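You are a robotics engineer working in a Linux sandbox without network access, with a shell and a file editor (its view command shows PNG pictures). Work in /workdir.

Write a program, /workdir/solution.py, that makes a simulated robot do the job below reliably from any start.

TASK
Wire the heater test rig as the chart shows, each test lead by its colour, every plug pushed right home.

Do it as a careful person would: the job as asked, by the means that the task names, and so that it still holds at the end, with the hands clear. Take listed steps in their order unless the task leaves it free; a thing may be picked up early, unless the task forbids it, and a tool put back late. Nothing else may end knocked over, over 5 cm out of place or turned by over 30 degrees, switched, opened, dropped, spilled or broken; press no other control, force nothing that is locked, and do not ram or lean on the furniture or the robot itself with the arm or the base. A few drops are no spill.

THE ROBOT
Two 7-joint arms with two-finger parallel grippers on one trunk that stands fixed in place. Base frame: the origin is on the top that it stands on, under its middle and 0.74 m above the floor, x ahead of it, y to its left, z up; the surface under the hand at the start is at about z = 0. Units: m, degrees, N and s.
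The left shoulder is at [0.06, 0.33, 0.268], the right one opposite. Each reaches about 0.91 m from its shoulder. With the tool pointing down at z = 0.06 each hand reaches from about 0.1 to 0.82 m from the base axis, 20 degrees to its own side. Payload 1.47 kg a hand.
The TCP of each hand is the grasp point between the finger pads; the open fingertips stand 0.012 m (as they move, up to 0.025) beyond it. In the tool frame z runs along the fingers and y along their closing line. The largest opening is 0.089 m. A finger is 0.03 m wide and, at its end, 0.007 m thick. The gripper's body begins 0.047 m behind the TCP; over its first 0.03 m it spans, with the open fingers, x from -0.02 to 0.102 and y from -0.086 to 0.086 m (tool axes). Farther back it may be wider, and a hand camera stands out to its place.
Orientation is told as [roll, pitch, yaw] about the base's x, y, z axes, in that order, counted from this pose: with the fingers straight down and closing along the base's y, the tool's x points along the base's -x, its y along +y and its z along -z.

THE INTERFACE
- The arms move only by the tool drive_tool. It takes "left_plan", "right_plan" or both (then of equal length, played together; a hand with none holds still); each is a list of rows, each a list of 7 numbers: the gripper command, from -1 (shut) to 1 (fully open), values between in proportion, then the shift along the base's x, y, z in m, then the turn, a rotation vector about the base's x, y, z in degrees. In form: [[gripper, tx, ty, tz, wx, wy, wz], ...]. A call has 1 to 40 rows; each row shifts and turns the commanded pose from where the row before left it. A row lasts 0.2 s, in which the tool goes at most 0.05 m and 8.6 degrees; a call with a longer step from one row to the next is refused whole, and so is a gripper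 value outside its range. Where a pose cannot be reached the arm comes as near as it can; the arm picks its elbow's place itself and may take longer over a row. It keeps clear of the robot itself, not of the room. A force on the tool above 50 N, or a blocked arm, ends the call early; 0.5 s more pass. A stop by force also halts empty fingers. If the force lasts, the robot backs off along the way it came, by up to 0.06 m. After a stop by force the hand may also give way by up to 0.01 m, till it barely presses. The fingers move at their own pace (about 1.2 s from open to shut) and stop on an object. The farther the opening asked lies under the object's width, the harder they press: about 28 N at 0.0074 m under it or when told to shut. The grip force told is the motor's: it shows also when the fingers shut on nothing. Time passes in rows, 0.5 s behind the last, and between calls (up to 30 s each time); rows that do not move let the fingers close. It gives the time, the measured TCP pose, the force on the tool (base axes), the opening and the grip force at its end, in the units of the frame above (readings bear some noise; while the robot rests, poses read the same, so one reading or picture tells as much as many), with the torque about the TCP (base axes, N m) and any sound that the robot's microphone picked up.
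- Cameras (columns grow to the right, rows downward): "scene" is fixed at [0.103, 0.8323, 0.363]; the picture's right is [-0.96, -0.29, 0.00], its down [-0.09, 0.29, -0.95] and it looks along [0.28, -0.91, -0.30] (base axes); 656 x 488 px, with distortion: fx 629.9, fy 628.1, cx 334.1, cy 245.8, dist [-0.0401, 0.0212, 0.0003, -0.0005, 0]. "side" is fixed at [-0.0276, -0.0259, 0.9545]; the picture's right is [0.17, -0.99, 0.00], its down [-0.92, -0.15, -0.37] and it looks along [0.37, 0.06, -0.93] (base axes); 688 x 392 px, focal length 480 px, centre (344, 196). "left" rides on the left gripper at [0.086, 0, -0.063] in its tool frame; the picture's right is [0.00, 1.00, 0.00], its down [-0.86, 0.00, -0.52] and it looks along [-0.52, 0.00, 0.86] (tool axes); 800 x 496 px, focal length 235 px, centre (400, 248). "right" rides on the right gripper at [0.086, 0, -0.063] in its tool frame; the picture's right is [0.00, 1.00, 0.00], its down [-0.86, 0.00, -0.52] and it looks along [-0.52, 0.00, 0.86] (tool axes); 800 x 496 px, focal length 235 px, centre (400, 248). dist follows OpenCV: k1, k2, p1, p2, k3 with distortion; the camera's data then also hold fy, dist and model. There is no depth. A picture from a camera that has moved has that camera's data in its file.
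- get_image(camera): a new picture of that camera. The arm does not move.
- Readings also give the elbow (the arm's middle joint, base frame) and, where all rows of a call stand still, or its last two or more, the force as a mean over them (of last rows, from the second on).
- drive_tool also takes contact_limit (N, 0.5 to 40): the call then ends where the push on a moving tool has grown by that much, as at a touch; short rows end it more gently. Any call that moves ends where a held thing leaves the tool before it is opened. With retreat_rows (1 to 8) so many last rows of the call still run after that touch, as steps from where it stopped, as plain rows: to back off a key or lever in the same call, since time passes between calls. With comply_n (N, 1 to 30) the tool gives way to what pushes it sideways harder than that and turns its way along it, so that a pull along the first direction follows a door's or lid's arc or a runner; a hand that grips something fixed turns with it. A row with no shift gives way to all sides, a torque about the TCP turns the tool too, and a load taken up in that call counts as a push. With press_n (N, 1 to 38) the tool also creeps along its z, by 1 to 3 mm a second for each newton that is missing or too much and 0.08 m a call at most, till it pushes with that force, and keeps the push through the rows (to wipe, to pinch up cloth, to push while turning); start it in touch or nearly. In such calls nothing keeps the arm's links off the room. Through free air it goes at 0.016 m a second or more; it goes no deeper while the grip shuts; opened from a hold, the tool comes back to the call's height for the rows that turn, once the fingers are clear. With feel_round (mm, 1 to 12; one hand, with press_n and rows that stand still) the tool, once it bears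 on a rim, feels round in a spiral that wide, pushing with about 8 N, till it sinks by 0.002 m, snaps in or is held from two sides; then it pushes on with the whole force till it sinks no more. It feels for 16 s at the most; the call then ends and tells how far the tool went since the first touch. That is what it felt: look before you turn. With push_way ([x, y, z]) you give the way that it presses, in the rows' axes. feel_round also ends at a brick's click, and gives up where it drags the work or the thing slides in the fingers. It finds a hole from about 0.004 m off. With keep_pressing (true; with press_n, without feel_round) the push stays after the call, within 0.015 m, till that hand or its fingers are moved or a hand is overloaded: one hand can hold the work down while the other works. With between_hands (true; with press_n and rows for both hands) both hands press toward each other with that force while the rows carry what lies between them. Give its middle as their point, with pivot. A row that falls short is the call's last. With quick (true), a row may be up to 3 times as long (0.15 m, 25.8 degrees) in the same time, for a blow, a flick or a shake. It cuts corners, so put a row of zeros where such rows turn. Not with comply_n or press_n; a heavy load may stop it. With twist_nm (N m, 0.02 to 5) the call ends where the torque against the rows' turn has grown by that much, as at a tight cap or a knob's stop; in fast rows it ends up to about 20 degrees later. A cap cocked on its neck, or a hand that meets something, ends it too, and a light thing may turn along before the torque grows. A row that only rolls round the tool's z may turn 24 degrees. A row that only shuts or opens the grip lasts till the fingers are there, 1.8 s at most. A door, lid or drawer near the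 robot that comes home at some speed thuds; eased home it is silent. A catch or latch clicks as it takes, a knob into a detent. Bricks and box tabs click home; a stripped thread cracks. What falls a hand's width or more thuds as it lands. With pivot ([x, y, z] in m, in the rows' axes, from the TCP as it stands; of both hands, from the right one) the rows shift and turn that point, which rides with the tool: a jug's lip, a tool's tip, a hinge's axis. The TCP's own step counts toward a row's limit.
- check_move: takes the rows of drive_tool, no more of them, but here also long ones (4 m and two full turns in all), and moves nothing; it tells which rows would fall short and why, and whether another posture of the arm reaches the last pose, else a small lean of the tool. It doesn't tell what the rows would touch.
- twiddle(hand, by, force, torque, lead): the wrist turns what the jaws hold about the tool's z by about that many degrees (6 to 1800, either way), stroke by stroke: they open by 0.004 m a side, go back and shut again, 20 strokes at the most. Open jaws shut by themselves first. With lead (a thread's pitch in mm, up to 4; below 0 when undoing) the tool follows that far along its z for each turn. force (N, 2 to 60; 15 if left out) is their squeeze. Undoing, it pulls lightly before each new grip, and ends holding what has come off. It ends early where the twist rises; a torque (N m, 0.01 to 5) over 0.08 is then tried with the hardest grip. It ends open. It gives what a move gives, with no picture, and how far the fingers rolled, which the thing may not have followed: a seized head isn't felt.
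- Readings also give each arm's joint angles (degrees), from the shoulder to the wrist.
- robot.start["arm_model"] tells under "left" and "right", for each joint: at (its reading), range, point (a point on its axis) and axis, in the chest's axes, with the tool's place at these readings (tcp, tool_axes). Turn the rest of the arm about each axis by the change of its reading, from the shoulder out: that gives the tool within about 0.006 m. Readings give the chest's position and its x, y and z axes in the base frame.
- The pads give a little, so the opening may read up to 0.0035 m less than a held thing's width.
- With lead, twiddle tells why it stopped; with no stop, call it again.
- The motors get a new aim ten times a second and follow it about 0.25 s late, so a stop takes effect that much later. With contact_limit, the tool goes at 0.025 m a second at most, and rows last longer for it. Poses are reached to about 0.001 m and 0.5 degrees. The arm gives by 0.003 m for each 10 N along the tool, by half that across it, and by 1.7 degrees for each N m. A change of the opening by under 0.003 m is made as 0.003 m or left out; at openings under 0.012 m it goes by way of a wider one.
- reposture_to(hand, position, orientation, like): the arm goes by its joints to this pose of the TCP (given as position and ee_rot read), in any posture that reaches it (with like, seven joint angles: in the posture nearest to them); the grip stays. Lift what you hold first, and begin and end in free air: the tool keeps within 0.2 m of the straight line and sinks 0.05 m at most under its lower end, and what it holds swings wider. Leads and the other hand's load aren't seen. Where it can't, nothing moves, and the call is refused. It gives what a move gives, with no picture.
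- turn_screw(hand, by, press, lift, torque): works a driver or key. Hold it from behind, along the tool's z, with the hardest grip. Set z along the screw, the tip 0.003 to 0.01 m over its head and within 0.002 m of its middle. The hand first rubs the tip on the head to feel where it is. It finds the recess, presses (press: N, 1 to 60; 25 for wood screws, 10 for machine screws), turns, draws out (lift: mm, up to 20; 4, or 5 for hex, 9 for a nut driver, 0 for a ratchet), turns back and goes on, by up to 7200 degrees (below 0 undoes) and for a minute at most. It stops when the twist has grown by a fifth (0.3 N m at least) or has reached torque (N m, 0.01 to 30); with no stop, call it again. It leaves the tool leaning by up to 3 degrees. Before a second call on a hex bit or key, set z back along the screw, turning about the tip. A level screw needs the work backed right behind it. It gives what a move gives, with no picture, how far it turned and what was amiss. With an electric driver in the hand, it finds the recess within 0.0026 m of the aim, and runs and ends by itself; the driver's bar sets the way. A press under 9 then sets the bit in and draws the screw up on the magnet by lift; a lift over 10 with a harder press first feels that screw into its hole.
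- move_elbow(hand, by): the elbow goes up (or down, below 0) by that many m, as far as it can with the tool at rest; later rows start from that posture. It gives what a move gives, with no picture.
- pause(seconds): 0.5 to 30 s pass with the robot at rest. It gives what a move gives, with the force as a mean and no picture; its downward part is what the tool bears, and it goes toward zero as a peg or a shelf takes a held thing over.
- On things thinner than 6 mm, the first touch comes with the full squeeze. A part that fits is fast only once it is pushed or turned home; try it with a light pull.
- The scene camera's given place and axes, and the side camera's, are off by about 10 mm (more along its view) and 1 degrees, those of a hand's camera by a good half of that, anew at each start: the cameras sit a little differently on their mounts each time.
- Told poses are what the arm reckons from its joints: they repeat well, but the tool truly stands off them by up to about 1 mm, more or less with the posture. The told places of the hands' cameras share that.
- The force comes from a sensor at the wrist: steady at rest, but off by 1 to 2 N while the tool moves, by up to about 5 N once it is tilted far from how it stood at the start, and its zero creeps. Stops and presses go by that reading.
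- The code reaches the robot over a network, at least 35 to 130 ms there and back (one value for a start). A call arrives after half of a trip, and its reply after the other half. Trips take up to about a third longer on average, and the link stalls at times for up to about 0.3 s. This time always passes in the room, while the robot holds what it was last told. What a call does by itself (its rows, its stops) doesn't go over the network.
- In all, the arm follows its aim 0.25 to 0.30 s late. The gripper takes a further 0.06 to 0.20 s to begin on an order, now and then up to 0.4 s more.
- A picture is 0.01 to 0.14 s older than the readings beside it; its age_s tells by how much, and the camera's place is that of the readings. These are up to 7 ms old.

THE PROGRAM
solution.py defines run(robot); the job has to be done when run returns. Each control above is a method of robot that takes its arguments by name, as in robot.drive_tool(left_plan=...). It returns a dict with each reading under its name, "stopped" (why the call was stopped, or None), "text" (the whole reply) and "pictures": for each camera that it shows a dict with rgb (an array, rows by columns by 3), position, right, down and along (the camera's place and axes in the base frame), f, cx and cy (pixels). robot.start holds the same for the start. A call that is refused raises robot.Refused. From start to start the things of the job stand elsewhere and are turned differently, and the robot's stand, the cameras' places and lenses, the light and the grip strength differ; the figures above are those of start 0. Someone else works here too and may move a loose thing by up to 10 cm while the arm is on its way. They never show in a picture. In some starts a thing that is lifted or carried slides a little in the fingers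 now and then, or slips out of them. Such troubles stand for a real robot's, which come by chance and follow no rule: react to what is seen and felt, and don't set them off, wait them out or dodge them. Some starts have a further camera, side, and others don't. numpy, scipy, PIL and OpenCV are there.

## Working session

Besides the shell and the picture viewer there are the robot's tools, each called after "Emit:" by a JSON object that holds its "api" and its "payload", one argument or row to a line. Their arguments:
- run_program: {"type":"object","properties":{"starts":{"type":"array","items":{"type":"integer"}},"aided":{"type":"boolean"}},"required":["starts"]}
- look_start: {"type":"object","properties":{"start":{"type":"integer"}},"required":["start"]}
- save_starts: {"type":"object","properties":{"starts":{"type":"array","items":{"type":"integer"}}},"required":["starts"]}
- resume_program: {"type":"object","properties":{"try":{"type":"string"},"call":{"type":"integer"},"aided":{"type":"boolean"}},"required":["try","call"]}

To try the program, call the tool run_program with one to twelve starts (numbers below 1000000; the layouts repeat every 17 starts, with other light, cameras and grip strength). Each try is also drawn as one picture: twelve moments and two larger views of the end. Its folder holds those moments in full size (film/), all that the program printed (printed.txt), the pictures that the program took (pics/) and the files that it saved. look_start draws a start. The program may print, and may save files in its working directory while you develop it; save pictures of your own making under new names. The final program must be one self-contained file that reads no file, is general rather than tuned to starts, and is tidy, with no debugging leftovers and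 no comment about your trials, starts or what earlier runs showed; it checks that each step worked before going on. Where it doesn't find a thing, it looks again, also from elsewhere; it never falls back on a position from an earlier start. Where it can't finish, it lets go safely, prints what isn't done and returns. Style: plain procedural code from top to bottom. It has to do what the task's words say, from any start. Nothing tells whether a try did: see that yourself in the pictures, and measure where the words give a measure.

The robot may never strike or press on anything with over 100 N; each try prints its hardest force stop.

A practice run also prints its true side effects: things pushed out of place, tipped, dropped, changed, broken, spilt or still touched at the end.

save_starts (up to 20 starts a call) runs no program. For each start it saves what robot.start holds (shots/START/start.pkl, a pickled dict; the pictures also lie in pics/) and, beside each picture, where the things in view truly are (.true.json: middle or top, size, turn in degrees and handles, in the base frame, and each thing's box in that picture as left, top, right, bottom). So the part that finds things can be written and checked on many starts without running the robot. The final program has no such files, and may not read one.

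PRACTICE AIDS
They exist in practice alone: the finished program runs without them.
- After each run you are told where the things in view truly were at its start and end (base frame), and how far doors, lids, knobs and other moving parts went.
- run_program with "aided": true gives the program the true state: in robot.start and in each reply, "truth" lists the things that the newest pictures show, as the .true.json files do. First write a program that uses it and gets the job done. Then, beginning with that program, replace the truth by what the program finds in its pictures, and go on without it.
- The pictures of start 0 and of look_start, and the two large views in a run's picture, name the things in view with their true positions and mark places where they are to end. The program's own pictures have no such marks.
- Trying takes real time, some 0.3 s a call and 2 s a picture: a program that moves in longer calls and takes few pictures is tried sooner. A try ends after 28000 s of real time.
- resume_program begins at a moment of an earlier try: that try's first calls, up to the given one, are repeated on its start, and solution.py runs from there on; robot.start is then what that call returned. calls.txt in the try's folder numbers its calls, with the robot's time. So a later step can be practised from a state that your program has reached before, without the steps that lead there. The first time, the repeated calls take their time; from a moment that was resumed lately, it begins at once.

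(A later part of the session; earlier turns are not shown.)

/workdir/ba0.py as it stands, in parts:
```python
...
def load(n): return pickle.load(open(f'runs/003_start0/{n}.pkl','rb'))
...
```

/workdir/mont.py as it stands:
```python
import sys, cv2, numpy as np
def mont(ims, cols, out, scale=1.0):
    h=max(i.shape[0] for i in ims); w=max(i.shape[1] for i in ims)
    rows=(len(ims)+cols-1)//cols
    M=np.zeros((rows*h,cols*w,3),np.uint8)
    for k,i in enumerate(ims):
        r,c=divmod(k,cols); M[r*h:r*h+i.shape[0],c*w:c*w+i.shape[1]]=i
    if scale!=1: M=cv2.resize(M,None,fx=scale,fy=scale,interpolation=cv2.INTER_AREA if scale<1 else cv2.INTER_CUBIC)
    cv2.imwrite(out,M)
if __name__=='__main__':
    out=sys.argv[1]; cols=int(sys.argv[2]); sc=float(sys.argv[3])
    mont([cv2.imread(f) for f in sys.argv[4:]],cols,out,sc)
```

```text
truly, at the start (base frame, m): white test lead middle [0.294, -0.19, 0.003]; white banana plug middle [0.32, -0.004, 0.006], turned 3.0 degrees; white banana plug middle [0.286, -0.379, 0.006], turned 85.0 degrees; brown test lead middle [0.283, -0.077, 0.003]; brown banana plug middle [0.309, 0.11, 0.006], turned 106.0 degrees; brown banana plug middle [0.259, -0.265, 0.006], turned 10.0 degrees; blue test lead middle [0.243, -0.014, 0.003]; blue banana plug middle [0.282, 0.171, 0.006], turned 36.0 degrees; blue banana plug middle [0.203, -0.198, 0.006], turned 126.0 degrees; yellow test lead middle [0.187, -0.116, 0.003]; yellow banana plug middle [0.21, 0.072, 0.006], turned 151.0 degrees; yellow banana plug middle [0.166, -0.304, 0.006], turned 19.0 degrees; red test lead middle [0.142, 0.016, 0.003]; red banana plug middle [0.13, 0.204, 0.006], turned 27.0 degrees; red banana plug middle [0.152, -0.173, 0.006], turned 152.0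 degrees; wiring chart middle [0.56, -0.157, 0.133], turned -97.0 degrees
truly, at the end (base frame, m): white test lead middle [0.294, -0.19, 0.003]; white banana plug middle [0.32, -0.004, 0.006], turned 3.0 degrees; white banana plug middle [0.286, -0.379, 0.006], turned 85.0 degrees; brown test lead middle [0.283, -0.077, 0.003]; brown banana plug middle [0.309, 0.11, 0.006], turned 106.0 degrees; brown banana plug middle [0.259, -0.265, 0.006], turned 10.0 degrees; blue test lead middle [0.243, -0.014, 0.003]; blue banana plug middle [0.282, 0.171, 0.006], turned 36.0 degrees; blue banana plug middle [0.203, -0.198, 0.006], turned 126.0 degrees; yellow test lead middle [0.187, -0.116, 0.003]; yellow banana plug middle [0.21, 0.072, 0.006], turned 151.0 degrees; yellow banana plug middle [0.166, -0.304, 0.006], turned 19.0 degrees; red test lead middle [0.142, 0.016, 0.003]; red banana plug middle [0.13, 0.204, 0.006], turned 27.0 degrees; red banana plug middle [0.152, -0.173, 0.006], turned 152.0 degrees; knurled nut middle [0.304, 0.372, 0.091], turned -97.0 degrees
   8.6 r 40 [0.3411, -0.3351, 0.4891] [0.1, 0.2, -72.3] F [0.0, -0.3, -0.2] gap 0.0889 el [-0.03, -0.39, 0.55] q [26, -30, -16, 99, -8, 110, -98]   
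   9.8 r 3 [0.3405, -0.3292, 0.5017] [0.2, 0.2, -50.0] F [0.0, -0.1, -0.1] gap 0.0889 el [-0.02, -0.4, 0.55] q [32, -30, -18, 96, -9, 112, -117]   
   12.0 l 7 [0.2402, 0.0007, 0.1999] [-0.3, -20.0, 0.3] F [-0.9, 0.0, 0.7] gap 0.0889 el [-0.03, 0.36, 0.55] q [35, -26, 33, 147, -6, 47, -109]   
True
   13.5 l 4 [0.2403, 0.0005, 0.2599] [0.1, -44.9, 0.0] F [-1.5, -1.0, -0.3] gap 0.0889 el [-0.1, 0.38, 0.52] q [30, -40, 47, 148, -20, 48, -95]   
True
   15.4 l 6 [0.2701, 0.0, 0.25] [-0.2, 0.1, 0.0] F [-0.1, 0.3, -0.2] gap 0.0889 el [0.02, 0.34, 0.56] q [37, -17, 19, 130, 6, 66, -128]   
True
   18.5 l 12 [0.3396, 0.3306, 0.4996] [-0.1, 0.3, 50.3] F [0.1, -0.3, -0.4] gap 0.0889 el [-0.03, 0.36, 0.55] q [16, -28, -9, 96, -4, 111, -124]   
   21.5 r 11 [0.2392, -0.049, 0.2006] [0.0, -20.0, 0.1] F [-0.1, 0.1, 0.1] gap 0.0889 el [-0.02, -0.41, 0.54] q [52, -33, 15, 154, -13, 50, -107]   
True
   23.0 r 4 [0.2404, -0.0488, 0.2608] [0.0, -44.9, 0.1] F [0.0, 0.1, 0.2] gap 0.0889 el [-0.08, -0.44, 0.51] q [46, -44, 32, 156, -27, 52, -93]   
True
   24.9 r 6 [0.2699, -0.0489, 0.2513] [0.1, -0.1, 0.2] F [-0.2, 0.1, 0.2] gap 0.0889 el [0.02, -0.39, 0.56] q [53, -24, 1, 136, 0, 68, -127]   
True
   27.9 r 11 [0.3401, -0.3292, 0.5003] [-0.1, -0.1, -50.1] F [0.0, -0.1, -0.2] gap 0.0889 el [-0.02, -0.4, 0.55] q [32, -30, -18, 96, -10, 112, -117]

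start 5: the program ran to its end; ended at 22 s after 15 calls; force stops 0; side effects: none; picture: runs/005_start5/film.png
truly, at the start (base frame, m): white test lead middle [0.353, 0.048, 0.003]; white banana plug middle [0.31, 0.232, 0.006], turned 36.0 degrees; white banana plug middle [0.396, -0.136, 0.006], turned 135.0 degrees; brown test lead middle [0.286, 0.03, 0.004]; brown banana plug middle [0.237, 0.211, 0.006], turned 179.0 degrees; brown banana plug middle [0.293, -0.157, 0.006], turned -15.0 degrees; blue test lead middle [0.336, -0.096, 0.003]; blue banana plug middle [0.253, 0.074, 0.006], turned 63.0 degrees; blue banana plug middle [0.417, -0.267, 0.006], turned 146.0 degrees; yellow test lead middle [0.229, -0.118, 0.003]; yellow banana plug middle [0.148, 0.052, 0.006], turned -156.0 degrees; yellow banana plug middle [0.312, -0.288, 0.006], turned 34.0 degrees; red test lead middle [0.191, 0.042, 0.004]; red banana plug middle [0.161, 0.229, 0.006], turned 24.0 degrees; red banana plug middle [0.215, -0.146, 0.006], turned -84.0 degrees; wiring chart middle [0.602, 0.041, 0.133], turned -76.0 degrees
truly, at the end (base frame, m): white test lead middle [0.353, 0.048, 0.003]; white banana plug middle [0.31, 0.232, 0.006], turned 36.0 degrees; white banana plug middle [0.396, -0.136, 0.006], turned 135.0 degrees; brown test lead middle [0.286, 0.03, 0.004]; brown banana plug middle [0.237, 0.211, 0.006], turned 179.0 degrees; brown banana plug middle [0.293, -0.157, 0.006], turned -15.0 degrees; blue test lead middle [0.336, -0.096, 0.003]; blue banana plug middle [0.253, 0.074, 0.006], turned 63.0 degrees; blue banana plug middle [0.417, -0.267, 0.006], turned 146.0 degrees; yellow test lead middle [0.229, -0.118, 0.003];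 yellow banana plug middle [0.148, 0.052, 0.006], turned -156.0 degrees; yellow banana plug middle [0.312, -0.288, 0.006], turned 34.0 degrees; red test lead middle [0.191, 0.042, 0.004]; red banana plug middle [0.161, 0.229, 0.006], turned 24.0 degrees; red banana plug middle [0.215, -0.146, 0.006], turned -84.0 degrees; knurled nut middle [0.184, 0.43, 0.091], turned -76.0 degrees
   2.2 r 8 [0.3396, -0.3299, 0.5] [0.3, 0.0, -50.0] F [-0.1, 0.2, -0.1] gap 0.0887 el [-0.01, -0.43, 0.54] q [46, -33, -25, 96, -14, 114, -110]   
   4.3 l 7 [0.2391, 0.0001, 0.2] [0.1, -19.8, 0.1] F [-0.5, 0.5, -0.2] gap 0.0887 el [0.0, 0.37, 0.56] q [49, -23, 21, 146, -14, 49, -103]   
True
   5.8 l 4 [0.2396, 0.0003, 0.2603] [-0.2, -45.0, 0.2] F [-0.7, 0.6, -1.3] gap 0.0887 el [-0.05, 0.39, 0.54] q [44, -32, 35, 147, -33, 53, -84]   
True
   7.8 l 6 [0.2697, -0.0003, 0.2498] [-0.2, -0.2, -0.1] F [-0.7, 0.5, 0.1] gap 0.0887 el [0.04, 0.35, 0.56] q [50, -16, 6, 130, 2, 66, -124]   
True
   11.1 l 12 [0.3393, 0.3302, 0.4999] [-0.3, 0.1, 49.9] F [-0.1, 0.5, 0.1] gap 0.0887 el [-0.02, 0.39, 0.55] q [30, -30, -17, 96, -9, 112, -118]   
   14.8 r 11 [0.2407, -0.0498, 0.2001] [-0.1, -19.8, 0.1] F [-0.1, -0.9, -0.1] gap 0.0887 el [0.01, -0.43, 0.54] q [65, -32, 2, 154, -22, 52, -100]   
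True
   17.4 r 4 [0.2399, -0.0502, 0.2589] [-0.4, -44.9, 0.5] F [0.2, -1.5, 0.1] gap 0.0887 el [-0.03, -0.45, 0.52] q [61, -40, 20, 155, -38, 58, -84]   
True
   19.3 r 6 [0.27, -0.0492, 0.2491] [0.4, 0.0, 0.3] F [-0.2, 0.2, 0.0] gap 0.0887 el [0.04, -0.4, 0.55] q [67, -25, -12, 137, -5, 67, -122]   
True
   22.3 r 11 [0.3399, -0.3296, 0.4984] [0.0, 0.1, -49.7] F [-0.1, 0.3, -0.2] gap 0.0887 el [-0.01, -0.43, 0.54] q [46, -33, -25, 96, -14, 114, -111]

start 6: the program ran to its end; ended at 20 s after 15 calls; force stops 0; side effects: none; picture: runs/005_start6/film.png
truly, at the start (base frame, m): white test lead middle [0.33, -0.069, 0.003]; white banana plug middle [0.369, 0.115, 0.006], turned 1.0 degrees; white banana plug middle [0.313, -0.257, 0.006], turned 132.0 degrees; brown test lead middle [0.285, -0.135, 0.003]; brown banana plug middle [0.317, 0.051, 0.006], turned 154.0 degrees; brown banana plug middle [0.26, -0.322, 0.006], turned 22.0 degrees; blue test lead middle [0.234, -0.163, 0.003]; blue banana plug middle [0.276, 0.021, 0.006], turned 35.0 degrees; blue banana plug middle [0.189, -0.347, 0.006], turned 125.0 degrees; yellow test lead middle [0.242, 0.06, 0.003]; yellow banana plug middle [0.279, 0.246, 0.006], turned 147.0 degrees; yellow banana plug middle [0.207, -0.125, 0.006], turned 14.0 degrees; red test lead middle [0.134, -0.007, 0.003]; red banana plug middle [0.207, 0.168, 0.006], turned 0.0 degrees; red banana plug middle [0.059, -0.18, 0.006], turned 126.0 degrees; wiring chart middle [0.571, -0.117, 0.133], turned -104.0 degrees
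truly, at the end (base frame, m): white test lead middle [0.33, -0.069, 0.003]; white banana plug middle [0.369, 0.115, 0.006], turned 1.0 degrees; white banana plug middle [0.313, -0.257, 0.006], turned 132.0 degrees; brown test lead middle [0.285, -0.135, 0.003]; brown banana plug middle [0.317, 0.051, 0.006], turned 154.0 degrees; brown banana plug middle [0.26, -0.322, 0.006], turned 22.0 degrees; blue test lead middle [0.234, -0.163, 0.003]; blue banana plug middle [0.276, 0.021, 0.006], turned 35.0 degrees; blue banana plug middle [0.189, -0.347, 0.006], turned 125.0 degrees; yellow test lead middle [0.242, 0.06, 0.003]; yellow banana plug middle [0.279, 0.246, 0.006], turned 147.0 degrees; yellow banana plug middle [0.207, -0.125, 0.006], turned 14.0 degrees; red test lead middle [0.134, -0.007, 0.003]; red banana plug middle [0.207, 0.168, 0.006], turned 0.0 degrees; red banana plug middle [0.059, -0.18, 0.006], turned 126.0 degrees; knurled nut middle [0.377, 0.42, 0.091], turned -104.0 degrees
   2.2 r 8 [0.34, -0.3302, 0.5002] [-0.1, 0.2, -49.9] F [0.5, -0.5, 0.4] gap 0.0888 el [-0.01, -0.42, 0.54] q [43, -32, -24, 96, -13, 114, -112]   
   4.2 l 6 [0.2398, -0.0001, 0.1997] [-0.1, -20.0, 0.0] F [0.1, 0.2, -0.1] gap 0.0888 el [-0.01, 0.36, 0.55] q [42, -24, 28, 147, -10, 48, -106]   
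True
   5.7 l 4 [0.2406, -0.0001, 0.2604] [-0.2, -45.1, -0.1] F [0.1, -0.5, 0.0] gap 0.0888 el [-0.07, 0.39, 0.53] q [37, -36, 42, 148, -27, 50, -89]   
True
   7.6 l 6 [0.2703, -0.0001, 0.2502] [-0.1, 0.0, -0.3] F [-0.2, 0.1, -0.3] gap 0.0888 el [0.03, 0.34, 0.56] q [44, -16, 12, 130, 4, 66, -126]   
True
   10.7 l 12 [0.3399, 0.3303, 0.5] [-0.3, 0.3, 50.1] F [-0.3, 0.2, -0.5] gap 0.0888 el [-0.02, 0.38, 0.55] q [22, -29, -13, 96, -6, 111, -121]   
   13.6 r 11 [0.2389, -0.0493, 0.1993] [-0.3, -20.0, 0.2] F [1.1, 0.1, 0.5] gap 0.0888 el [0.0, -0.42, 0.55] q [62, -32, 5, 154, -20, 51, -101]   
True
   15.1 r 4 [0.2398, -0.0497, 0.2599] [0.0, -45.0, 0.2] F [1.0, 0.6, 0.5] gap 0.0888 el [-0.04, -0.45, 0.52] q [58, -40, 22, 155, -36, 57, -85]   
True
   17.0 r 6 [0.2696, -0.0493, 0.2501] [0.2, 0.2, 0.2] F [0.2, -0.3, 0.2] gap 0.0888 el [0.04, -0.4, 0.56] q [64, -25, -10, 137, -4, 68, -123]   
True
   19.9 r 11 [0.3394, -0.3296, 0.4994] [0.2, 0.0, -49.9] F [0.6, -0.4, 0.6] gap 0.0888 el [-0.01, -0.43, 0.54] q [44, -32, -24, 96, -14, 113, -112]

start 7: the program ran to its end; ended at 16 s after 15 calls; force stops 0; side effects: none; picture: runs/005_start7/film.png
truly, at the start (base frame, m): white test lead middle [0.365, -0.03, 0.003]; white banana plug middle [0.411, 0.153, 0.006], turned 9.0 degrees; white banana plug middle [0.317, -0.213, 0.006], turned 108.0 degrees; brown test lead middle [0.332, -0.017, 0.003]; brown banana plug middle [0.375, 0.167, 0.006], turned 134.0 degrees; brown banana plug middle [0.287, -0.201, 0.006], turned 12.0 degrees; blue test lead middle [0.284, -0.086, 0.003]; blue banana plug middle [0.3, 0.1, 0.006], turned 133.0 degrees; blue banana plug middle [0.233, -0.268, 0.006], turned 115.0 degrees; yellow test lead middle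 [0.232, 0.099, 0.003]; yellow banana plug middle [0.259, 0.286, 0.006], turned 150.0 degrees; yellow banana plug middle [0.207, -0.088, 0.006], turned 17.0 degrees; red test lead middle [0.166, -0.029, 0.003]; red banana plug middle [0.223, 0.151, 0.006], turned 6.0 degrees; red banana plug middle [0.109, -0.209, 0.006], turned 131.0 degrees; wiring chart middle [0.611, -0.054, 0.133], turned -102.0 degrees
truly, at the end (base frame, m): white test lead middle [0.365, -0.03, 0.003]; white banana plug middle [0.411, 0.153, 0.006], turned 9.0 degrees; white banana plug middle [0.317, -0.213, 0.006], turned 108.0 degrees; brown test lead middle [0.332, -0.017, 0.003]; brown banana plug middle [0.375, 0.167, 0.006], turned 134.0 degrees; brown banana plug middle [0.287, -0.201, 0.006], turned 12.0 degrees; blue test lead middle [0.284, -0.086, 0.003]; blue banana plug middle [0.3, 0.1, 0.006], turned 133.0 degrees; blue banana plug middle [0.233, -0.268, 0.006], turned 115.0 degrees; yellow test lead middle [0.232, 0.099, 0.003]; yellow banana plug middle [0.259, 0.286, 0.006], turned 150.0 degrees; yellow banana plug middle [0.207, -0.088, 0.006], turned 17.0 degrees; red test lead middle [0.166, -0.029, 0.003]; red banana plug middle [0.223, 0.151, 0.006], turned 6.0 degrees; red banana plug middle [0.109, -0.209, 0.006], turned 131.0 degrees; knurled nut middle [0.4, 0.477, 0.091], turned -102.0 degrees
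   3.2 r 9 [0.3408, -0.3291, 0.5] [-0.1, 0.0, -50.1] F [-0.1, 0.4, 0.0] gap 0.0888 el [-0.01, -0.4, 0.55] q [35, -30, -19, 96, -10, 112, -116]   
   5.0 l 6 [0.2395, -0.0005, 0.1998] [0.0, -19.9, -0.2] F [-0.1, 0.1, -0.3] gap 0.0888 el [0.01, 0.37, 0.56] q [52, -22, 17, 146, -16, 49, -101]   
True
   6.5 l 4 [0.2399, 0.0002, 0.2605] [-0.4, -45.2, 0.2] F [-0.1, 0.0, -0.9] gap 0.0888 el [-0.04, 0.4, 0.54] q [48, -31, 32, 147, -35, 54, -83]   
True
   8.3 l 6 [0.2694, -0.0006, 0.2502] [-0.4, -0.2, 0.0] F [-0.3, 0.3, 0.2] gap 0.0888 el [0.04, 0.35, 0.56] q [54, -16, 3, 130, 1, 66, -123]   
True
   11.5 l 12 [0.3398, 0.33, 0.5002] [-0.1, 0.0, 50.3] F [0.2, 0.0, -0.1] gap 0.0888 el [-0.02, 0.4, 0.55] q [32, -30, -18, 96, -10, 112, -117]   
   12.7 r 11 [0.3259, -0.2842, 0.4527] [-0.4, -3.1, -42.3] F [-0.3, 0.1, -0.2] gap 0.0888 el [-0.04, -0.42, 0.53] q [37, -37, -13, 111, -11, 104, -114]   stopped in row 4 (right hand): the arm was blocked; the commanded pose is now the measured one
False
   13.6 r 8 [0.3255, -0.2829, 0.4517] [-0.4, -3.4, -42.1] F [0.6, 0.0, 0.2] gap 0.0888 el [-0.04, -0.42, 0.53] q [37, -37, -13, 111, -11, 104, -114]   stopped in row 2 (right hand): the arm was blocked (forearm on something outside); the commanded pose is now t
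False
   14.5 r 8 [0.3257, -0.2808, 0.4497] [-0.5, -3.5, -41.7] F [0.2, 0.3, 0.3] gap 0.0888 el [-0.04, -0.42, 0.53] q [37, -37, -13, 111, -11, 104, -114]   stopped in row 2 (right hand): the arm was blocked (forearm on something outside); the commanded pose is now t
False
   15.9 r 3 [0.3396, -0.3311, 0.5006] [0.3, 0.1, -50.4] F [0.1, 0.3, 0.0] gap 0.0888 el [-0.02, -0.4, 0.55] q [34, -30, -19, 96, -10, 112, -116]

start 8: the program ran to its end; ended at 28 s after 16 calls; force stops 0; side effects: none; picture: runs/005_start8/film.png
truly, at the start (base frame, m): white test lead middle [0.269, -0.18, 0.003]; white banana plug middle [0.298, 0.007, 0.006], turned 126.0 degrees; white banana plug middle [0.232, -0.365, 0.006], turned 171.0 degrees; brown test lead middle [0.231, -0.138, 0.003]; brown banana plug middle [0.263, 0.048, 0.006], turned -6.0 degrees; brown banana plug middle [0.202, -0.325, 0.006], turned 30.0 degrees; blue test lead middle [0.191, -0.156, 0.003]; blue banana plug middle [0.23, 0.029, 0.006], turned 36.0 degrees; blue banana plug middle [0.151, -0.341, 0.006], turned 127.0 degrees; yellow test lead middle [0.169, 0.038, 0.003]; yellow banana plug middle [0.183, 0.227, 0.006], turned 153.0 degrees; yellow banana plug middle [0.156, -0.15, 0.006], turned 21.0 degrees; red test lead middle [0.257, -0.04, 0.003]; red banana plug middle [0.271, 0.147, 0.006], turned 1.0 degrees; red banana plug middle [0.259, -0.227, 0.01], turned 174.0 degrees; wiring chart middle [0.523, -0.131, 0.133], turned -100.0 degrees
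truly, at the end (base frame, m): white test lead middle [0.269, -0.18, 0.003]; white banana plug middle [0.298, 0.007, 0.006], turned 126.0 degrees; white banana plug middle [0.232, -0.365, 0.006], turned 171.0 degrees; brown test lead middle [0.231, -0.138, 0.003]; brown banana plug middle [0.263, 0.048, 0.006], turned -6.0 degrees; brown banana plug middle [0.202, -0.325, 0.006], turned 30.0 degrees; blue test lead middle [0.191, -0.156, 0.003]; blue banana plug middle [0.23, 0.029, 0.006], turned 36.0 degrees; blue banana plug middle [0.151, -0.341, 0.006], turned 127.0 degrees; yellow test lead middle [0.169, 0.038, 0.003]; yellow banana plug middle [0.183, 0.227, 0.006], turned 153.0 degrees; yellow banana plug middle [0.156, -0.15, 0.006], turned 21.0 degrees; red test lead middle [0.257, -0.04, 0.003]; red banana plug middle [0.271, 0.147, 0.006], turned 1.0 degrees; red banana plug middle [0.259, -0.227, 0.01], turned 174.0 degrees; knurled nut middle [0.296, 0.393, 0.091], turned -100.0 degrees
   8.6 r 40 [0.3292, -0.3483, 0.4873] [0.0, -0.2, -72.4] F [0.0, -0.1, 0.0] gap 0.0889 el [-0.04, -0.4, 0.54] q [26, -33, -16, 101, -10, 111, -98]   
   9.9 r 3 [0.3392, -0.3299, 0.4977] [0.0, -0.2, -49.8] F [0.1, -0.1, 0.0] gap 0.0889 el [-0.02, -0.4, 0.55] q [34, -31, -18, 97, -10, 112, -116]   
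   11.7 l 5 [0.2387, -0.0002, 0.2006] [-0.2, -20.2, 0.1] F [-0.1, 0.1, 0.4] gap 0.0889 el [-0.01, 0.37, 0.56] q [45, -24, 24, 147, -12, 48, -104]   
True
   13.2 l 4 [0.24, 0.0006, 0.2604] [-0.2, -45.1, 0.0] F [1.6, -0.4, 0.0] gap 0.0889 el [-0.06, 0.39, 0.53] q [40, -34, 39, 148, -30, 51, -87]   
True
   15.2 l 6 [0.2701, -0.0001, 0.2501] [-0.3, -0.1, -0.1] F [0.0, 0.3, 0.0] gap 0.0889 el [0.03, 0.35, 0.56] q [47, -16, 10, 130, 3, 66, -125]   
True
   18.4 l 12 [0.3393, 0.3306, 0.4994] [-0.2, 0.1, 50.1] F [-0.2, -0.1, 0.0] gap 0.0889 el [-0.02, 0.39, 0.55] q [26, -29, -15, 97, -8, 112, -120]   
   21.4 r 11 [0.2382, -0.0492, 0.1976] [0.0, -19.9, 0.1] F [-0.5, -0.1, 0.4] gap 0.0889 el [-0.02, -0.41, 0.54] q [53, -33, 14, 155, -14, 50, -106]   
False
   23.0 r 4 [0.2402, -0.0509, 0.2605] [0.3, -45.0, -0.5] F [-1.2, -0.4, 0.1] gap 0.0889 el [-0.08, -0.44, 0.51] q [48, -44, 31, 156, -28, 53, -91]   
True
   24.9 r 6 [0.2708, -0.0502, 0.2498] [0.1, -0.1, 0.0] F [-0.1, -0.1, -0.1] gap 0.0889 el [0.02, -0.39, 0.56] q [54, -24, -1, 137, 0, 67, -127]   
True
   27.9 r 11 [0.3399, -0.3307, 0.5] [0.1, 0.0, -50.4] F [0.0, -0.9, 0.5] gap 0.0889 el [-0.02, -0.4, 0.55] q [33, -30, -18, 96, -10, 112, -116]

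start 9: the program ran to its end; ended at 29 s after 16 calls; force stops 0; side effects: none; picture: runs/005_start9/film.png
truly, at the start (base frame, m): white test lead middle [0.316, -0.168, 0.004]; white banana plug middle [0.317, 0.02, 0.006], turned 176.0 degrees; white banana plug middle [0.334, -0.357, 0.006], turned 3.0 degrees; brown test lead middle [0.335, -0.101, 0.007]; brown banana plug middle [0.35, 0.086, 0.006], turned 4.0 degrees; brown banana plug middle [0.302, -0.286, 0.006], turned 176.0 degrees; blue test lead middle [0.291, -0.078, 0.003]; blue banana plug middle [0.305, 0.11, 0.006], turned 36.0 degrees; blue banana plug middle [0.276, -0.267, 0.006], turned 142.0 degrees; yellow test lead middle [0.189, -0.043, 0.003]; yellow banana plug middle [0.153, 0.142, 0.006], turned 170.0 degrees; yellow banana plug middle [0.226, -0.229, 0.006], turned 36.0 degrees; red test lead middle [0.164, -0.149, 0.003]; red banana plug middle [0.109, 0.031, 0.006], turned 64.0 degrees; red banana plug middle [0.188, -0.335, 0.006], turned 80.0 degrees; wiring chart middle [0.596, -0.102, 0.133], turned -89.0 degrees
truly, at the end (base frame, m): white test lead middle [0.316, -0.168, 0.004]; white banana plug middle [0.317, 0.02, 0.006], turned 176.0 degrees; white banana plug middle [0.334, -0.357, 0.006], turned 3.0 degrees; brown test lead middle [0.335, -0.101, 0.007]; brown banana plug middle [0.35, 0.086, 0.006], turned 4.0 degrees; brown banana plug middle [0.302, -0.286, 0.006], turned 176.0 degrees; blue test lead middle [0.291, -0.078, 0.003]; blue banana plug middle [0.305, 0.11, 0.006], turned 36.0 degrees; blue banana plug middle [0.276, -0.267, 0.006], turned 142.0 degrees; yellow test lead middle [0.189, -0.043, 0.003]; yellow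 banana plug middle [0.153, 0.142, 0.006], turned 170.0 degrees; yellow banana plug middle [0.226, -0.229, 0.006], turned 36.0 degrees; red test lead middle [0.164, -0.149, 0.003]; red banana plug middle [0.109, 0.031, 0.006], turned 64.0 degrees; red banana plug middle [0.188, -0.335, 0.006], turned 80.0 degrees; knurled nut middle [0.267, 0.368, 0.091], turned -89.0 degrees
   8.7 r 40 [0.3477, -0.336, 0.4878] [-0.1, 0.0, -72.1] F [0.2, 0.0, 0.0] gap 0.0889 el [-0.03, -0.33, 0.55] q [0, -27, 0, 99, 0, 109, -109]   
   9.9 r 3 [0.341, -0.3291, 0.5018] [0.0, 0.0, -50.0] F [0.3, 0.0, -0.1] gap 0.0889 el [-0.03, -0.34, 0.55] q [6, -27, -3, 96, -2, 111, -128]   
   12.2 l 8 [0.2405, 0.001, 0.1999] [-0.3, -20.0, 0.3] F [0.3, -0.1, 0.1] gap 0.0889 el [-0.05, 0.35, 0.54] q [28, -28, 40, 147, -1, 47, -113]   
True
   13.8 l 4 [0.2406, 0.0004, 0.2601] [0.1, -44.8, -0.2] F [-0.2, -0.1, 0.2] gap 0.0889 el [-0.12, 0.37, 0.5] q [24, -44, 52, 149, -12, 47, -102]   
True
   15.9 l 6 [0.2702, 0.0002, 0.2497] [-0.1, -0.1, -0.1] F [0.0, 0.2, -0.1] gap 0.0889 el [0.01, 0.33, 0.56] q [29, -18, 26, 130, 8, 67, -130]   
True
   19.1 l 12 [0.3403, 0.3307, 0.5007] [0.0, 0.2, 50.0] F [0.2, 0.0, 0.1] gap 0.0889 el [-0.03, 0.35, 0.55] q [8, -27, -5, 96, -2, 111, -127]   
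   21.9 r 11 [0.2395, -0.0488, 0.2012] [-0.2, -19.9, -0.2] F [-0.1, -0.7, 0.0] gap 0.0889 el [-0.09, -0.38, 0.52] q [28, -40, 38, 154, 8, 50, -123]   
True
   23.5 r 4 [0.2401, -0.0486, 0.2615] [-0.2, -44.9, 0.2] F [-0.2, -1.3, 0.2] gap 0.0889 el [-0.16, -0.4, 0.45] q [27, -58, 49, 157, -1, 48, -113]   
True
   25.5 r 6 [0.2709, -0.0487, 0.2514] [0.0, -0.1, 0.1] F [0.1, 0.1, -0.1] gap 0.0889 el [-0.03, -0.35, 0.55] q [26, -26, 24, 136, 11, 69, -137]   
True
   28.6 r 11 [0.3403, -0.3287, 0.5011] [0.1, -0.2, -50.1] F [0.2, 0.0, 0.0] gap 0.0889 el [-0.03, -0.34, 0.55] q [6, -28, -3, 96, -2, 111, -127]

start 10: the program ran to its end; ended at 15 s after 15 calls; force stops 0; side effects: none; picture: runs/005_start10/film.png
truly, at the start (base frame, m): white test lead middle [0.334, -0.008, 0.003]; white banana plug middle [0.384, 0.174, 0.006], turned 17.0 degrees; white banana plug middle [0.284, -0.191, 0.006], turned 72.0 degrees; brown test lead middle [0.282, -0.049, 0.003]; brown banana plug middle [0.355, 0.125, 0.006], turned 81.0 degrees; brown banana plug middle [0.228, -0.229, 0.006], turned 13.0 degrees; blue test lead middle [0.295, 0.063, 0.003]; blue banana plug middle [0.351, 0.244, 0.006], turned 40.0 degrees; blue banana plug middle [0.238, -0.117, 0.006], turned 108.0 degrees; yellow test lead middle [0.214, -0.029, 0.003]; yellow banana plug middle [0.267, 0.152, 0.006], turned 141.0 degrees; yellow banana plug middle [0.162, -0.211, 0.006], turned 9.0 degrees; red test lead middle [0.231, 0.094, 0.003]; red banana plug middle [0.297, 0.271, 0.006], turned 3.0 degrees; red banana plug middle [0.164, -0.082, 0.006], turned 128.0 degrees; scrap tray middle [0.472, 0.368, 0.013], turned -104.0 degrees
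truly, at the end (base frame, m): white test lead middle [0.334, -0.008, 0.003]; white banana plug middle [0.384, 0.174, 0.006], turned 17.0 degrees; white banana plug middle [0.284, -0.191, 0.006], turned 72.0 degrees; brown test lead middle [0.282, -0.049, 0.003]; brown banana plug middle [0.355, 0.125, 0.006], turned 81.0 degrees; brown banana plug middle [0.228, -0.229, 0.006], turned 13.0 degrees; blue test lead middle [0.295, 0.063, 0.003]; blue banana plug middle [0.351, 0.244, 0.006], turned 40.0 degrees; blue banana plug middle [0.238, -0.117, 0.006], turned 108.0 degrees; yellow test lead middle [0.214, -0.029, 0.003]; yellow banana plug middle [0.267, 0.152, 0.006], turned 141.0 degrees; yellow banana plug middle [0.162, -0.211, 0.006], turned 9.0 degrees; red test lead middle [0.231, 0.094, 0.003]; red banana plug middle [0.297, 0.271, 0.006], turned 3.0 degrees; red banana plug middle [0.164, -0.082, 0.006], turned 128.0 degrees; wiring chart middle [0.611, 0.037, 0.133], turned -104.0 degrees
   1.6 r 9 [0.4086, -0.2029, 0.3624] [0.0, -0.3, -15.4] F [0.0, -0.7, -0.1] gap 0.0888 el [0.04, -0.42, 0.55] q [60, -25, -31, 115, -13, 86, -132]   stopped in row 5 (right hand): the arm was blocked (forearm on something outside); the commanded pose is now t
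   3.9 l 8 [0.2396, -0.0005, 0.2002] [-0.3, -20.0, 0.3] F [0.2, 0.0, 0.6] gap 0.0888 el [-0.01, 0.36, 0.55] q [43, -24, 26, 146, -11, 48, -105]   
True
   5.3 l 4 [0.2394, -0.0003, 0.2602] [0.2, -44.9, -0.2] F [0.1, -0.2, 0.9] gap 0.0888 el [-0.07, 0.38, 0.53] q [37, -35, 41, 148, -27, 51, -89]   
True
   7.2 l 6 [0.2692, -0.0011, 0.2505] [0.0, 0.0, 0.0] F [0.2, 0.1, 0.1] gap 0.0888 el [0.03, 0.34, 0.56] q [44, -16, 12, 129, 4, 66, -126]   
True
   10.4 l 12 [0.3395, 0.33, 0.5005] [-0.1, 0.0, 49.7] F [0.0, 0.0, -0.1] gap 0.0888 el [-0.02, 0.38, 0.55] q [24, -29, -14, 96, -7, 112, -121]   
   11.2 r 7 [0.4081, -0.2019, 0.3612] [0.0, -0.4, -15.3] F [-0.2, -0.3, 0.0] gap 0.0888 el [0.04, -0.42, 0.55] q [60, -25, -31, 115, -13, 86, -132]   stopped in row 2 (right hand): the arm was blocked (forearm on something outside); the commanded pose is now t
False
   12.2 r 7 [0.4061, -0.1988, 0.3592] [-0.2, -0.7, -15.2] F [-0.4, -0.3, -0.2] gap 0.0888 el [0.04, -0.42, 0.55] q [60, -25, -30, 116, -13, 86, -131]   stopped in row 2 (right hand): the arm was blocked; the commanded pose is now the measured one
False
   13.2 r 6 [0.3996, -0.1907, 0.3546] [-0.3, -0.7, -14.7] F [-0.1, -0.6, 0.3] gap 0.0888 el [0.04, -0.42, 0.55] q [61, -26, -29, 117, -13, 85, -130]   stopped in row 2 (right hand): the arm was blocked; the commanded pose is now the measured one
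False
   15.2 r 7 [0.3936, -0.1922, 0.3591] [-1.2, -0.6, -15.9] F [-0.3, -0.3, 0.1] gap 0.0888 el [0.03, -0.4, 0.56] q [53, -25, -23, 117, -11, 86, -131]   stopped in row 3 (right hand): the arm was blocked; the commanded pose is now the measured one

start 11: the program ran to its end; ended at 17 s after 15 calls; force stops 0; side effects: none; picture: runs/005_start11/film.png
truly, at the start (base frame, m): white test lead middle [0.343, 0.036, 0.003]; white banana plug middle [0.346, 0.225, 0.006], turned 22.0 degrees; white banana plug middle [0.339, -0.153, 0.006], turned 121.0 degrees; brown test lead middle [0.299, 0.055, 0.003]; brown banana plug middle [0.299, 0.245, 0.006], turned 140.0 degrees; brown banana plug middle [0.302, -0.134, 0.006], turned 47.0 degrees; blue test lead middle [0.309, 0.156, 0.003]; blue banana plug middle [0.307, 0.345, 0.006], turned 61.0 degrees; blue banana plug middle [0.308, -0.033, 0.006], turned 137.0 degrees; yellow test lead middle [0.254, 0.038, 0.003]; yellow banana plug middle [0.245, 0.226, 0.006], turned 161.0 degrees; yellow banana plug middle [0.265, -0.151, 0.006], turned 28.0 degrees; red test lead middle [0.163, 0.111, 0.003]; red banana plug middle [0.147, 0.299, 0.006], turned 28.0 degrees; red banana plug middle [0.177, -0.078, 0.006], turned 153.0 degrees; wiring chart middle [0.589, 0.038, 0.133], turned -92.0 degrees
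truly, at the end (base frame, m): white test lead middle [0.343, 0.036, 0.003]; white banana plug middle [0.346, 0.225, 0.006], turned 22.0 degrees; white banana plug middle [0.339, -0.153, 0.006], turned 121.0 degrees; brown test lead middle [0.299, 0.055, 0.003]; brown banana plug middle [0.299, 0.245, 0.006], turned 140.0 degrees; brown banana plug middle [0.302, -0.134, 0.006], turned 47.0 degrees; blue test lead middle [0.309, 0.156, 0.003]; blue banana plug middle [0.307, 0.345, 0.006], turned 61.0 degrees; blue banana plug middle [0.308, -0.033, 0.006], turned 137.0 degrees; yellow test lead middle [0.254, 0.038, 0.003]; yellow banana plug middle [0.245, 0.226, 0.006], turned 161.0 degrees; yellow banana plug middle [0.265, -0.151, 0.006], turned 28.0 degrees; red test lead middle [0.163, 0.111, 0.003]; red banana plug middle [0.147, 0.299, 0.006], turned 28.0 degrees; red banana plug middle [0.177, -0.078, 0.006], turned 153.0 degrees
   2.4 r 9 [0.3398, -0.3312, 0.5005] [0.2, 0.1, -50.2] F [-0.3, -0.1, 0.2] gap 0.0888 el [-0.02, -0.41, 0.55] q [36, -31, -20, 96, -11, 112, -116]   
   4.4 l 7 [0.2391, 0.0002, 0.2001] [0.0, -20.1, 0.0] F [-0.4, 0.5, 0.1] gap 0.0888 el [-0.01, 0.37, 0.56] q [43, -24, 26, 146, -11, 48, -105]   
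True
   5.8 l 4 [0.24, 0.0002, 0.26] [-0.2, -44.9, 0.4] F [-0.2, 0.4, -0.3] gap 0.0888 el [-0.07, 0.39, 0.53] q [38, -35, 41, 148, -27, 51, -89]   
True
   7.7 l 6 [0.2697, 0.0002, 0.2505] [0.0, 0.0, -0.1] F [0.2, 0.4, 0.1] gap 0.0888 el [0.03, 0.35, 0.56] q [44, -16, 12, 130, 4, 66, -126]   
True
   10.7 l 12 [0.3395, 0.3308, 0.5001] [-0.3, 0.2, 49.8] F [-0.2, 0.1, 0.0] gap 0.0888 el [-0.02, 0.38, 0.55] q [24, -29, -14, 96, -7, 112, -121]   
   12.7 r 11 [0.3223, -0.2753, 0.442] [-0.3, -3.7, -40.5] F [-0.2, 0.0, 0.1] gap 0.0888 el [-0.05, -0.41, 0.53] q [34, -38, -10, 114, -10, 102, -116]   stopped in row 4 (right hand): the arm was blocked (forearm on something outside); the commanded pose is now t
False
   14.0 r 8 [0.3068, -0.2317, 0.4069] [-0.6, -11.2, -32.7] F [0.1, -0.1, 0.2] gap 0.0888 el [-0.07, -0.43, 0.52] q [37, -43, -3, 125, -12, 94, -114]   stopped in row 3 (right hand): the arm was blocked; the commanded pose is now the measured one
False
   14.9 r 7 [0.3067, -0.2289, 0.4044] [-0.6, -11.2, -32.1] F [-0.2, -0.5, 0.2] gap 0.0888 el [-0.07, -0.43, 0.52] q [37, -43, -3, 125, -12, 94, -114]   stopped in row 2 (right hand): the arm was blocked (forearm on something outside); the commanded pose is now t
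False
   16.5 r 5 [0.3403, -0.3312, 0.501] [0.3, 0.1, -50.1] F [-0.6, -0.3, 0.0] gap 0.0888 el [-0.02, -0.4, 0.55] q [31, -30, -18, 96, -9, 112, -118]

start 15: the program ran to its end; ended at 27 s after 16 calls; force stops 0; side effects: none; picture: runs/005_start15/film.png
truly, at the start (base frame, m): white test lead middle [0.472, -0.319, 0.003]; white banana plug middle [0.383, -0.153, 0.006], turned 51.0 degrees; white banana plug middle [0.561, -0.486, 0.006], turned 150.0 degrees; brown test lead middle [0.359, -0.225, 0.003]; brown banana plug middle [0.271, -0.057, 0.006], turned 178.0 degrees; brown banana plug middle [0.448, -0.392, 0.006], turned 48.0 degrees; blue test lead middle [0.425, -0.399, 0.003]; blue banana plug middle [0.325, -0.239, 0.006], turned 71.0 degrees; blue banana plug middle [0.528, -0.557, 0.006], turned 159.0 degrees; yellow test lead middle [0.316, -0.254, 0.003]; yellow banana plug middle [0.223, -0.09, 0.006], turned -178.0 degrees; yellow banana plug middle [0.412, -0.418, 0.006], turned 64.0 degrees; red test lead middle [0.379, -0.467, 0.003]; red banana plug middle [0.276, -0.309, 0.006], turned 56.0 degrees; red banana plug middle [0.482, -0.626, 0.006], turned -179.0 degrees; knurled nut middle [0.14, 0.097, 0.091], turned -59.0 degrees
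truly, at the end (base frame, m): white test lead middle [0.472, -0.319, 0.003]; white banana plug middle [0.383, -0.153, 0.006], turned 51.0 degrees; white banana plug middle [0.561, -0.486, 0.006], turned 150.0 degrees; brown test lead middle [0.359, -0.225, 0.003]; brown banana plug middle [0.271, -0.057, 0.006], turned 178.0 degrees; brown banana plug middle [0.448, -0.392, 0.006], turned 48.0 degrees; blue test lead middle [0.425, -0.399, 0.003]; blue banana plug middle [0.325, -0.239, 0.006], turned 71.0 degrees; blue banana plug middle [0.528, -0.557, 0.006], turned 159.0 degrees; yellow test lead middle [0.316, -0.254, 0.003]; yellow banana plug middle [0.223, -0.09, 0.006], turned -178.0 degrees; yellow banana plug middle [0.412, -0.418, 0.006], turned 64.0 degrees; red test lead middle [0.379, -0.467, 0.003]; red banana plug middle [0.276, -0.309, 0.006], turned 56.0 degrees; red banana plug middle [0.482, -0.626, 0.006], turned -179.0 degrees; pump leaflet middle [0.378, 0.303, 0.133], turned -59.0 degrees
   8.7 r 40 [0.3455, -0.3399, 0.4868] [0.0, 0.0, -72.3] F [0.4, -0.2, 0.2] gap 0.0888 el [-0.03, -0.33, 0.55] q [-2, -28, 0, 99, 0, 108, -110]   
   10.0 r 3 [0.3402, -0.3285, 0.5014] [0.2, -0.1, -50.1] F [0.5, -0.4, -0.4] gap 0.0888 el [-0.03, -0.34, 0.55] q [4, -28, -2, 96, -1, 111, -128]   
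   11.5 l 5 [0.2406, -0.0, 0.2] [0.0, -20.1, 0.2] F [-0.2, 0.2, -0.1] gap 0.0888 el [0.0, 0.37, 0.56] q [50, -22, 19, 146, -15, 49, -102]   
True
   12.9 l 4 [0.2401, 0.0, 0.2608] [0.2, -44.9, -0.1] F [-0.2, 0.2, 0.1] gap 0.0888 el [-0.04, 0.39, 0.54] q [46, -31, 34, 147, -34, 54, -84]   
True
   14.8 l 6 [0.2697, -0.0006, 0.2505] [-0.1, -0.2, -0.1] F [0.3, 0.0, 0.0] gap 0.0888 el [0.04, 0.35, 0.56] q [52, -16, 5, 130, 1, 66, -124]   
True
   17.8 l 12 [0.3402, 0.3306, 0.5] [-0.2, -0.2, 50.1] F [0.2, -0.1, -0.3] gap 0.0888 el [-0.02, 0.4, 0.55] q [31, -30, -17, 96, -9, 112, -118]   
   20.5 r 11 [0.2399, -0.0484, 0.2008] [-0.4, -20.1, -0.1] F [0.9, -0.2, -0.8] gap 0.0888 el [-0.1, -0.37, 0.52] q [27, -40, 39, 154, 8, 50, -124]   
True
   21.9 r 4 [0.2399, -0.0483, 0.2612] [-0.2, -45.2, 0.1] F [0.6, 0.5, -1.8] gap 0.0888 el [-0.17, -0.4, 0.45] q [26, -58, 50, 157, 0, 48, -114]   
True
   23.8 r 6 [0.2699, -0.0484, 0.2512] [0.0, 0.0, 0.0] F [0.1, -0.3, 0.3] gap 0.0888 el [-0.03, -0.35, 0.55] q [25, -27, 25, 136, 12, 69, -137]   
True
   26.6 r 11 [0.3408, -0.3283, 0.5014] [0.0, 0.4, -50.2] F [0.7, -0.6, -0.6] gap 0.0888 el [-0.03, -0.34, 0.55] q [4, -27, -2, 96, -1, 111, -128]
```

```bash
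cd /workdir; ls runs
```

```text
002_start15
003_start0
004_start0
005_start1
005_start10
005_start11
005_start15
005_start2
005_start3
005_start4
005_start5
005_start6
005_start7
005_start8
005_start9
```

```bash
cd /workdir; ls runs/005_start10/film; cat runs/005_start10/calls.txt | head -3; for s in 7 10 11; do cat shots/$s/pics/000_side.json; echo; done; python3 mont.py v/a.png 3 0.9 runs/005_start10/film/*{0,1,5}.* runs/005_start11/film/*{7,8,9}.* 2>&1 | tail -1
```

```text
00_0s.png
01_0s.png
02_5s.png
03_5s.png
04_5s.png
05_5s.png
06_10s.png
07_10s.png
08_10s.png
09_10s.png
10_15s.png
11_15s.png
1 1.6 s drive_tool
2 3.9 s drive_tool
3 3.9 s get_image
{"position": [0.2342, 0.5844, 0.7442], "right": [-0.9895, -0.1442, 0.0], "down": [-0.1151, 0.7898, -0.6024], "along": [0.0869, -0.5961, -0.7982], "f": 529.5, "cx": 344.0, "cy": 196.0, "age_s": 0.103}
{"position": [0.0942, 0.6689, 0.6996], "right": [-0.911, -0.4124, 0.0], "down": [-0.2865, 0.6329, -0.7193], "along": [0.2966, -0.6553, -0.6947], "f": 538.5, "cx": 344.0, "cy": 196.0, "age_s": 0.062}
{"position": [-0.009, -0.33, 0.8692], "right": [0.8795, -0.4759, 0.0], "down": [-0.3957, -0.7312, -0.5556], "along": [0.2644, 0.4887, -0.8314], "f": 538.5, "cx": 344.0, "cy": 196.0, "age_s": 0.118}
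AttributeError: 'NoneType' object has no attribute 'shape'
```

View /workdir/runs/005_start11/film.png

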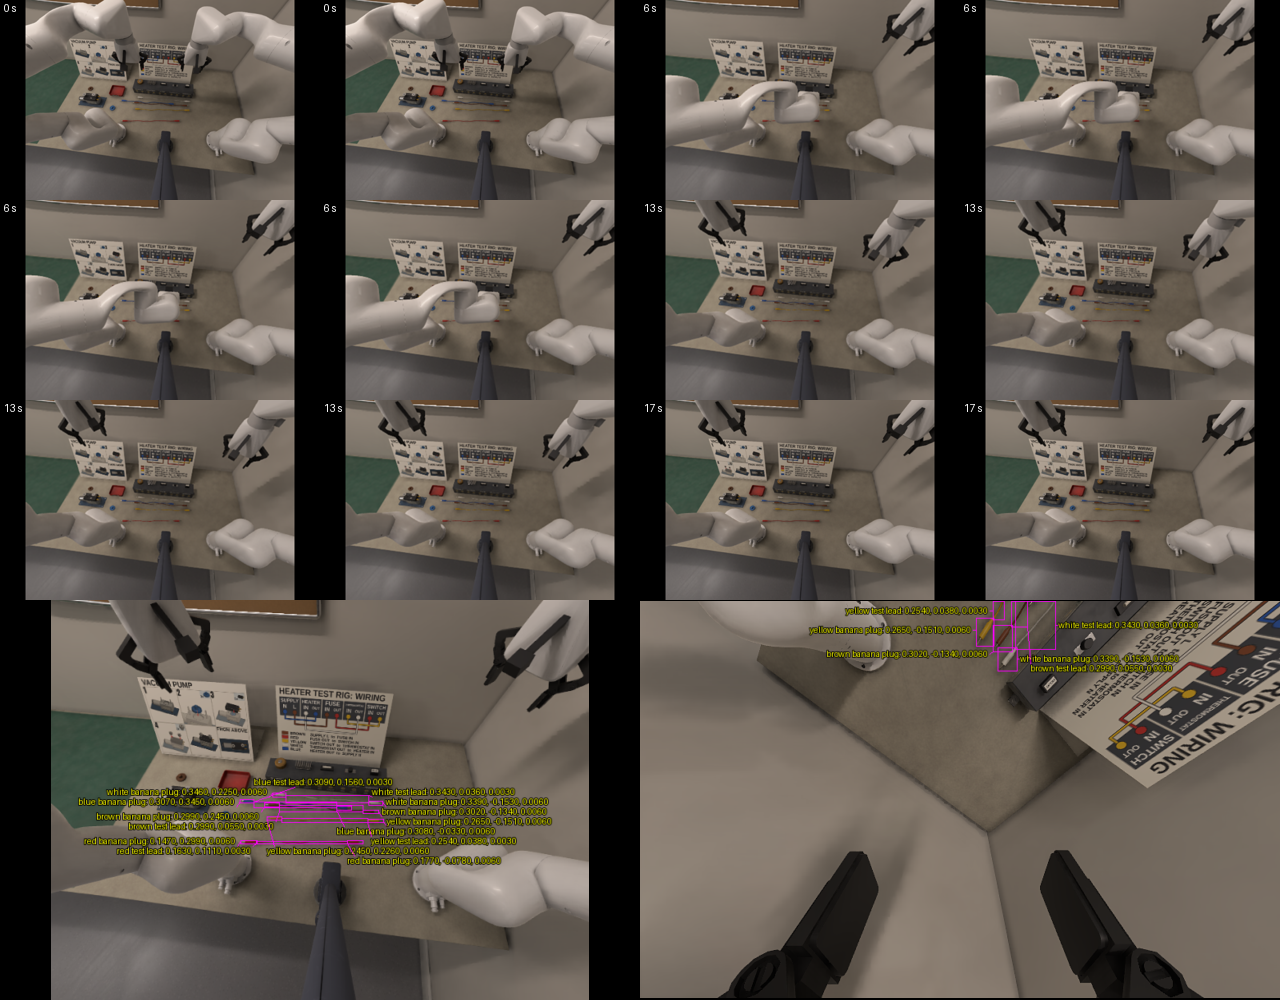

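```bash
cd /workdir; cat > vz.py <<'E'
import cv2, json, numpy as np, glob
from mont import mont
def loadpic(path):
    j=json.load(open(path.replace('.png','.json')))
    p={k:(np.array(v) if isinstance(v,list) else v) for k,v in j.items()}
    p['rgb']=cv2.imread(path)[...,::-1].copy(); return p
def bev(p,x0,x1,y0,y1,res,z=0.0,grid=0.1):
    X,Y=np.meshgrid(np.arange(x1,x0,-res),np.arange(y1,y0,-res),indexing='ij')
    R=np.array([p['right'],p['down'],p['along']]).T
    q=(np.stack([X,Y,X*0+z],-1)-p['position'])@R
    w=np.maximum(q[...,2],1e-3)
    m=cv2.remap(p['rgb'],(q[...,0]/w*p['f']+p['cx']-.5).astype('f4'),(q[...,1]/w*p['f']+p['cy']-.5).astype('f4'),cv2.INTER_LINEAR)[...,::-1].copy()
    if grid:
        for x in np.arange(-1,1.01,grid):
            r=int((x1-x)/res); c=int((y1-x)/res)
            cv2.line(m,(0,r),(m.shape[1],r),(0,160,0),1); cv2.line(m,(c,0),(c,m.shape[0]),(0,160,0),1)
            cv2.putText(m,'%.1f'%x,(2,r),0,0.35,(0,255,255),1); cv2.putText(m,'%.1f'%x,(c,12),0,0.35,(0,255,255),1)
    return m
E
python3 - <<'E'
from vz import *
ims=[]
for s in [0,7,10,11,16,8,6,13,12]:
    m=bev(loadpic(f'shots/{s}/pics/000_right.png'),0.1,0.9,-0.9,0.0,0.002); cv2.putText(m,str(s),(30,50),0,1,(255,255,255),2); ims.append(m)
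mont(ims,3,'v/a.png')
E
```

```text
(no output)
```

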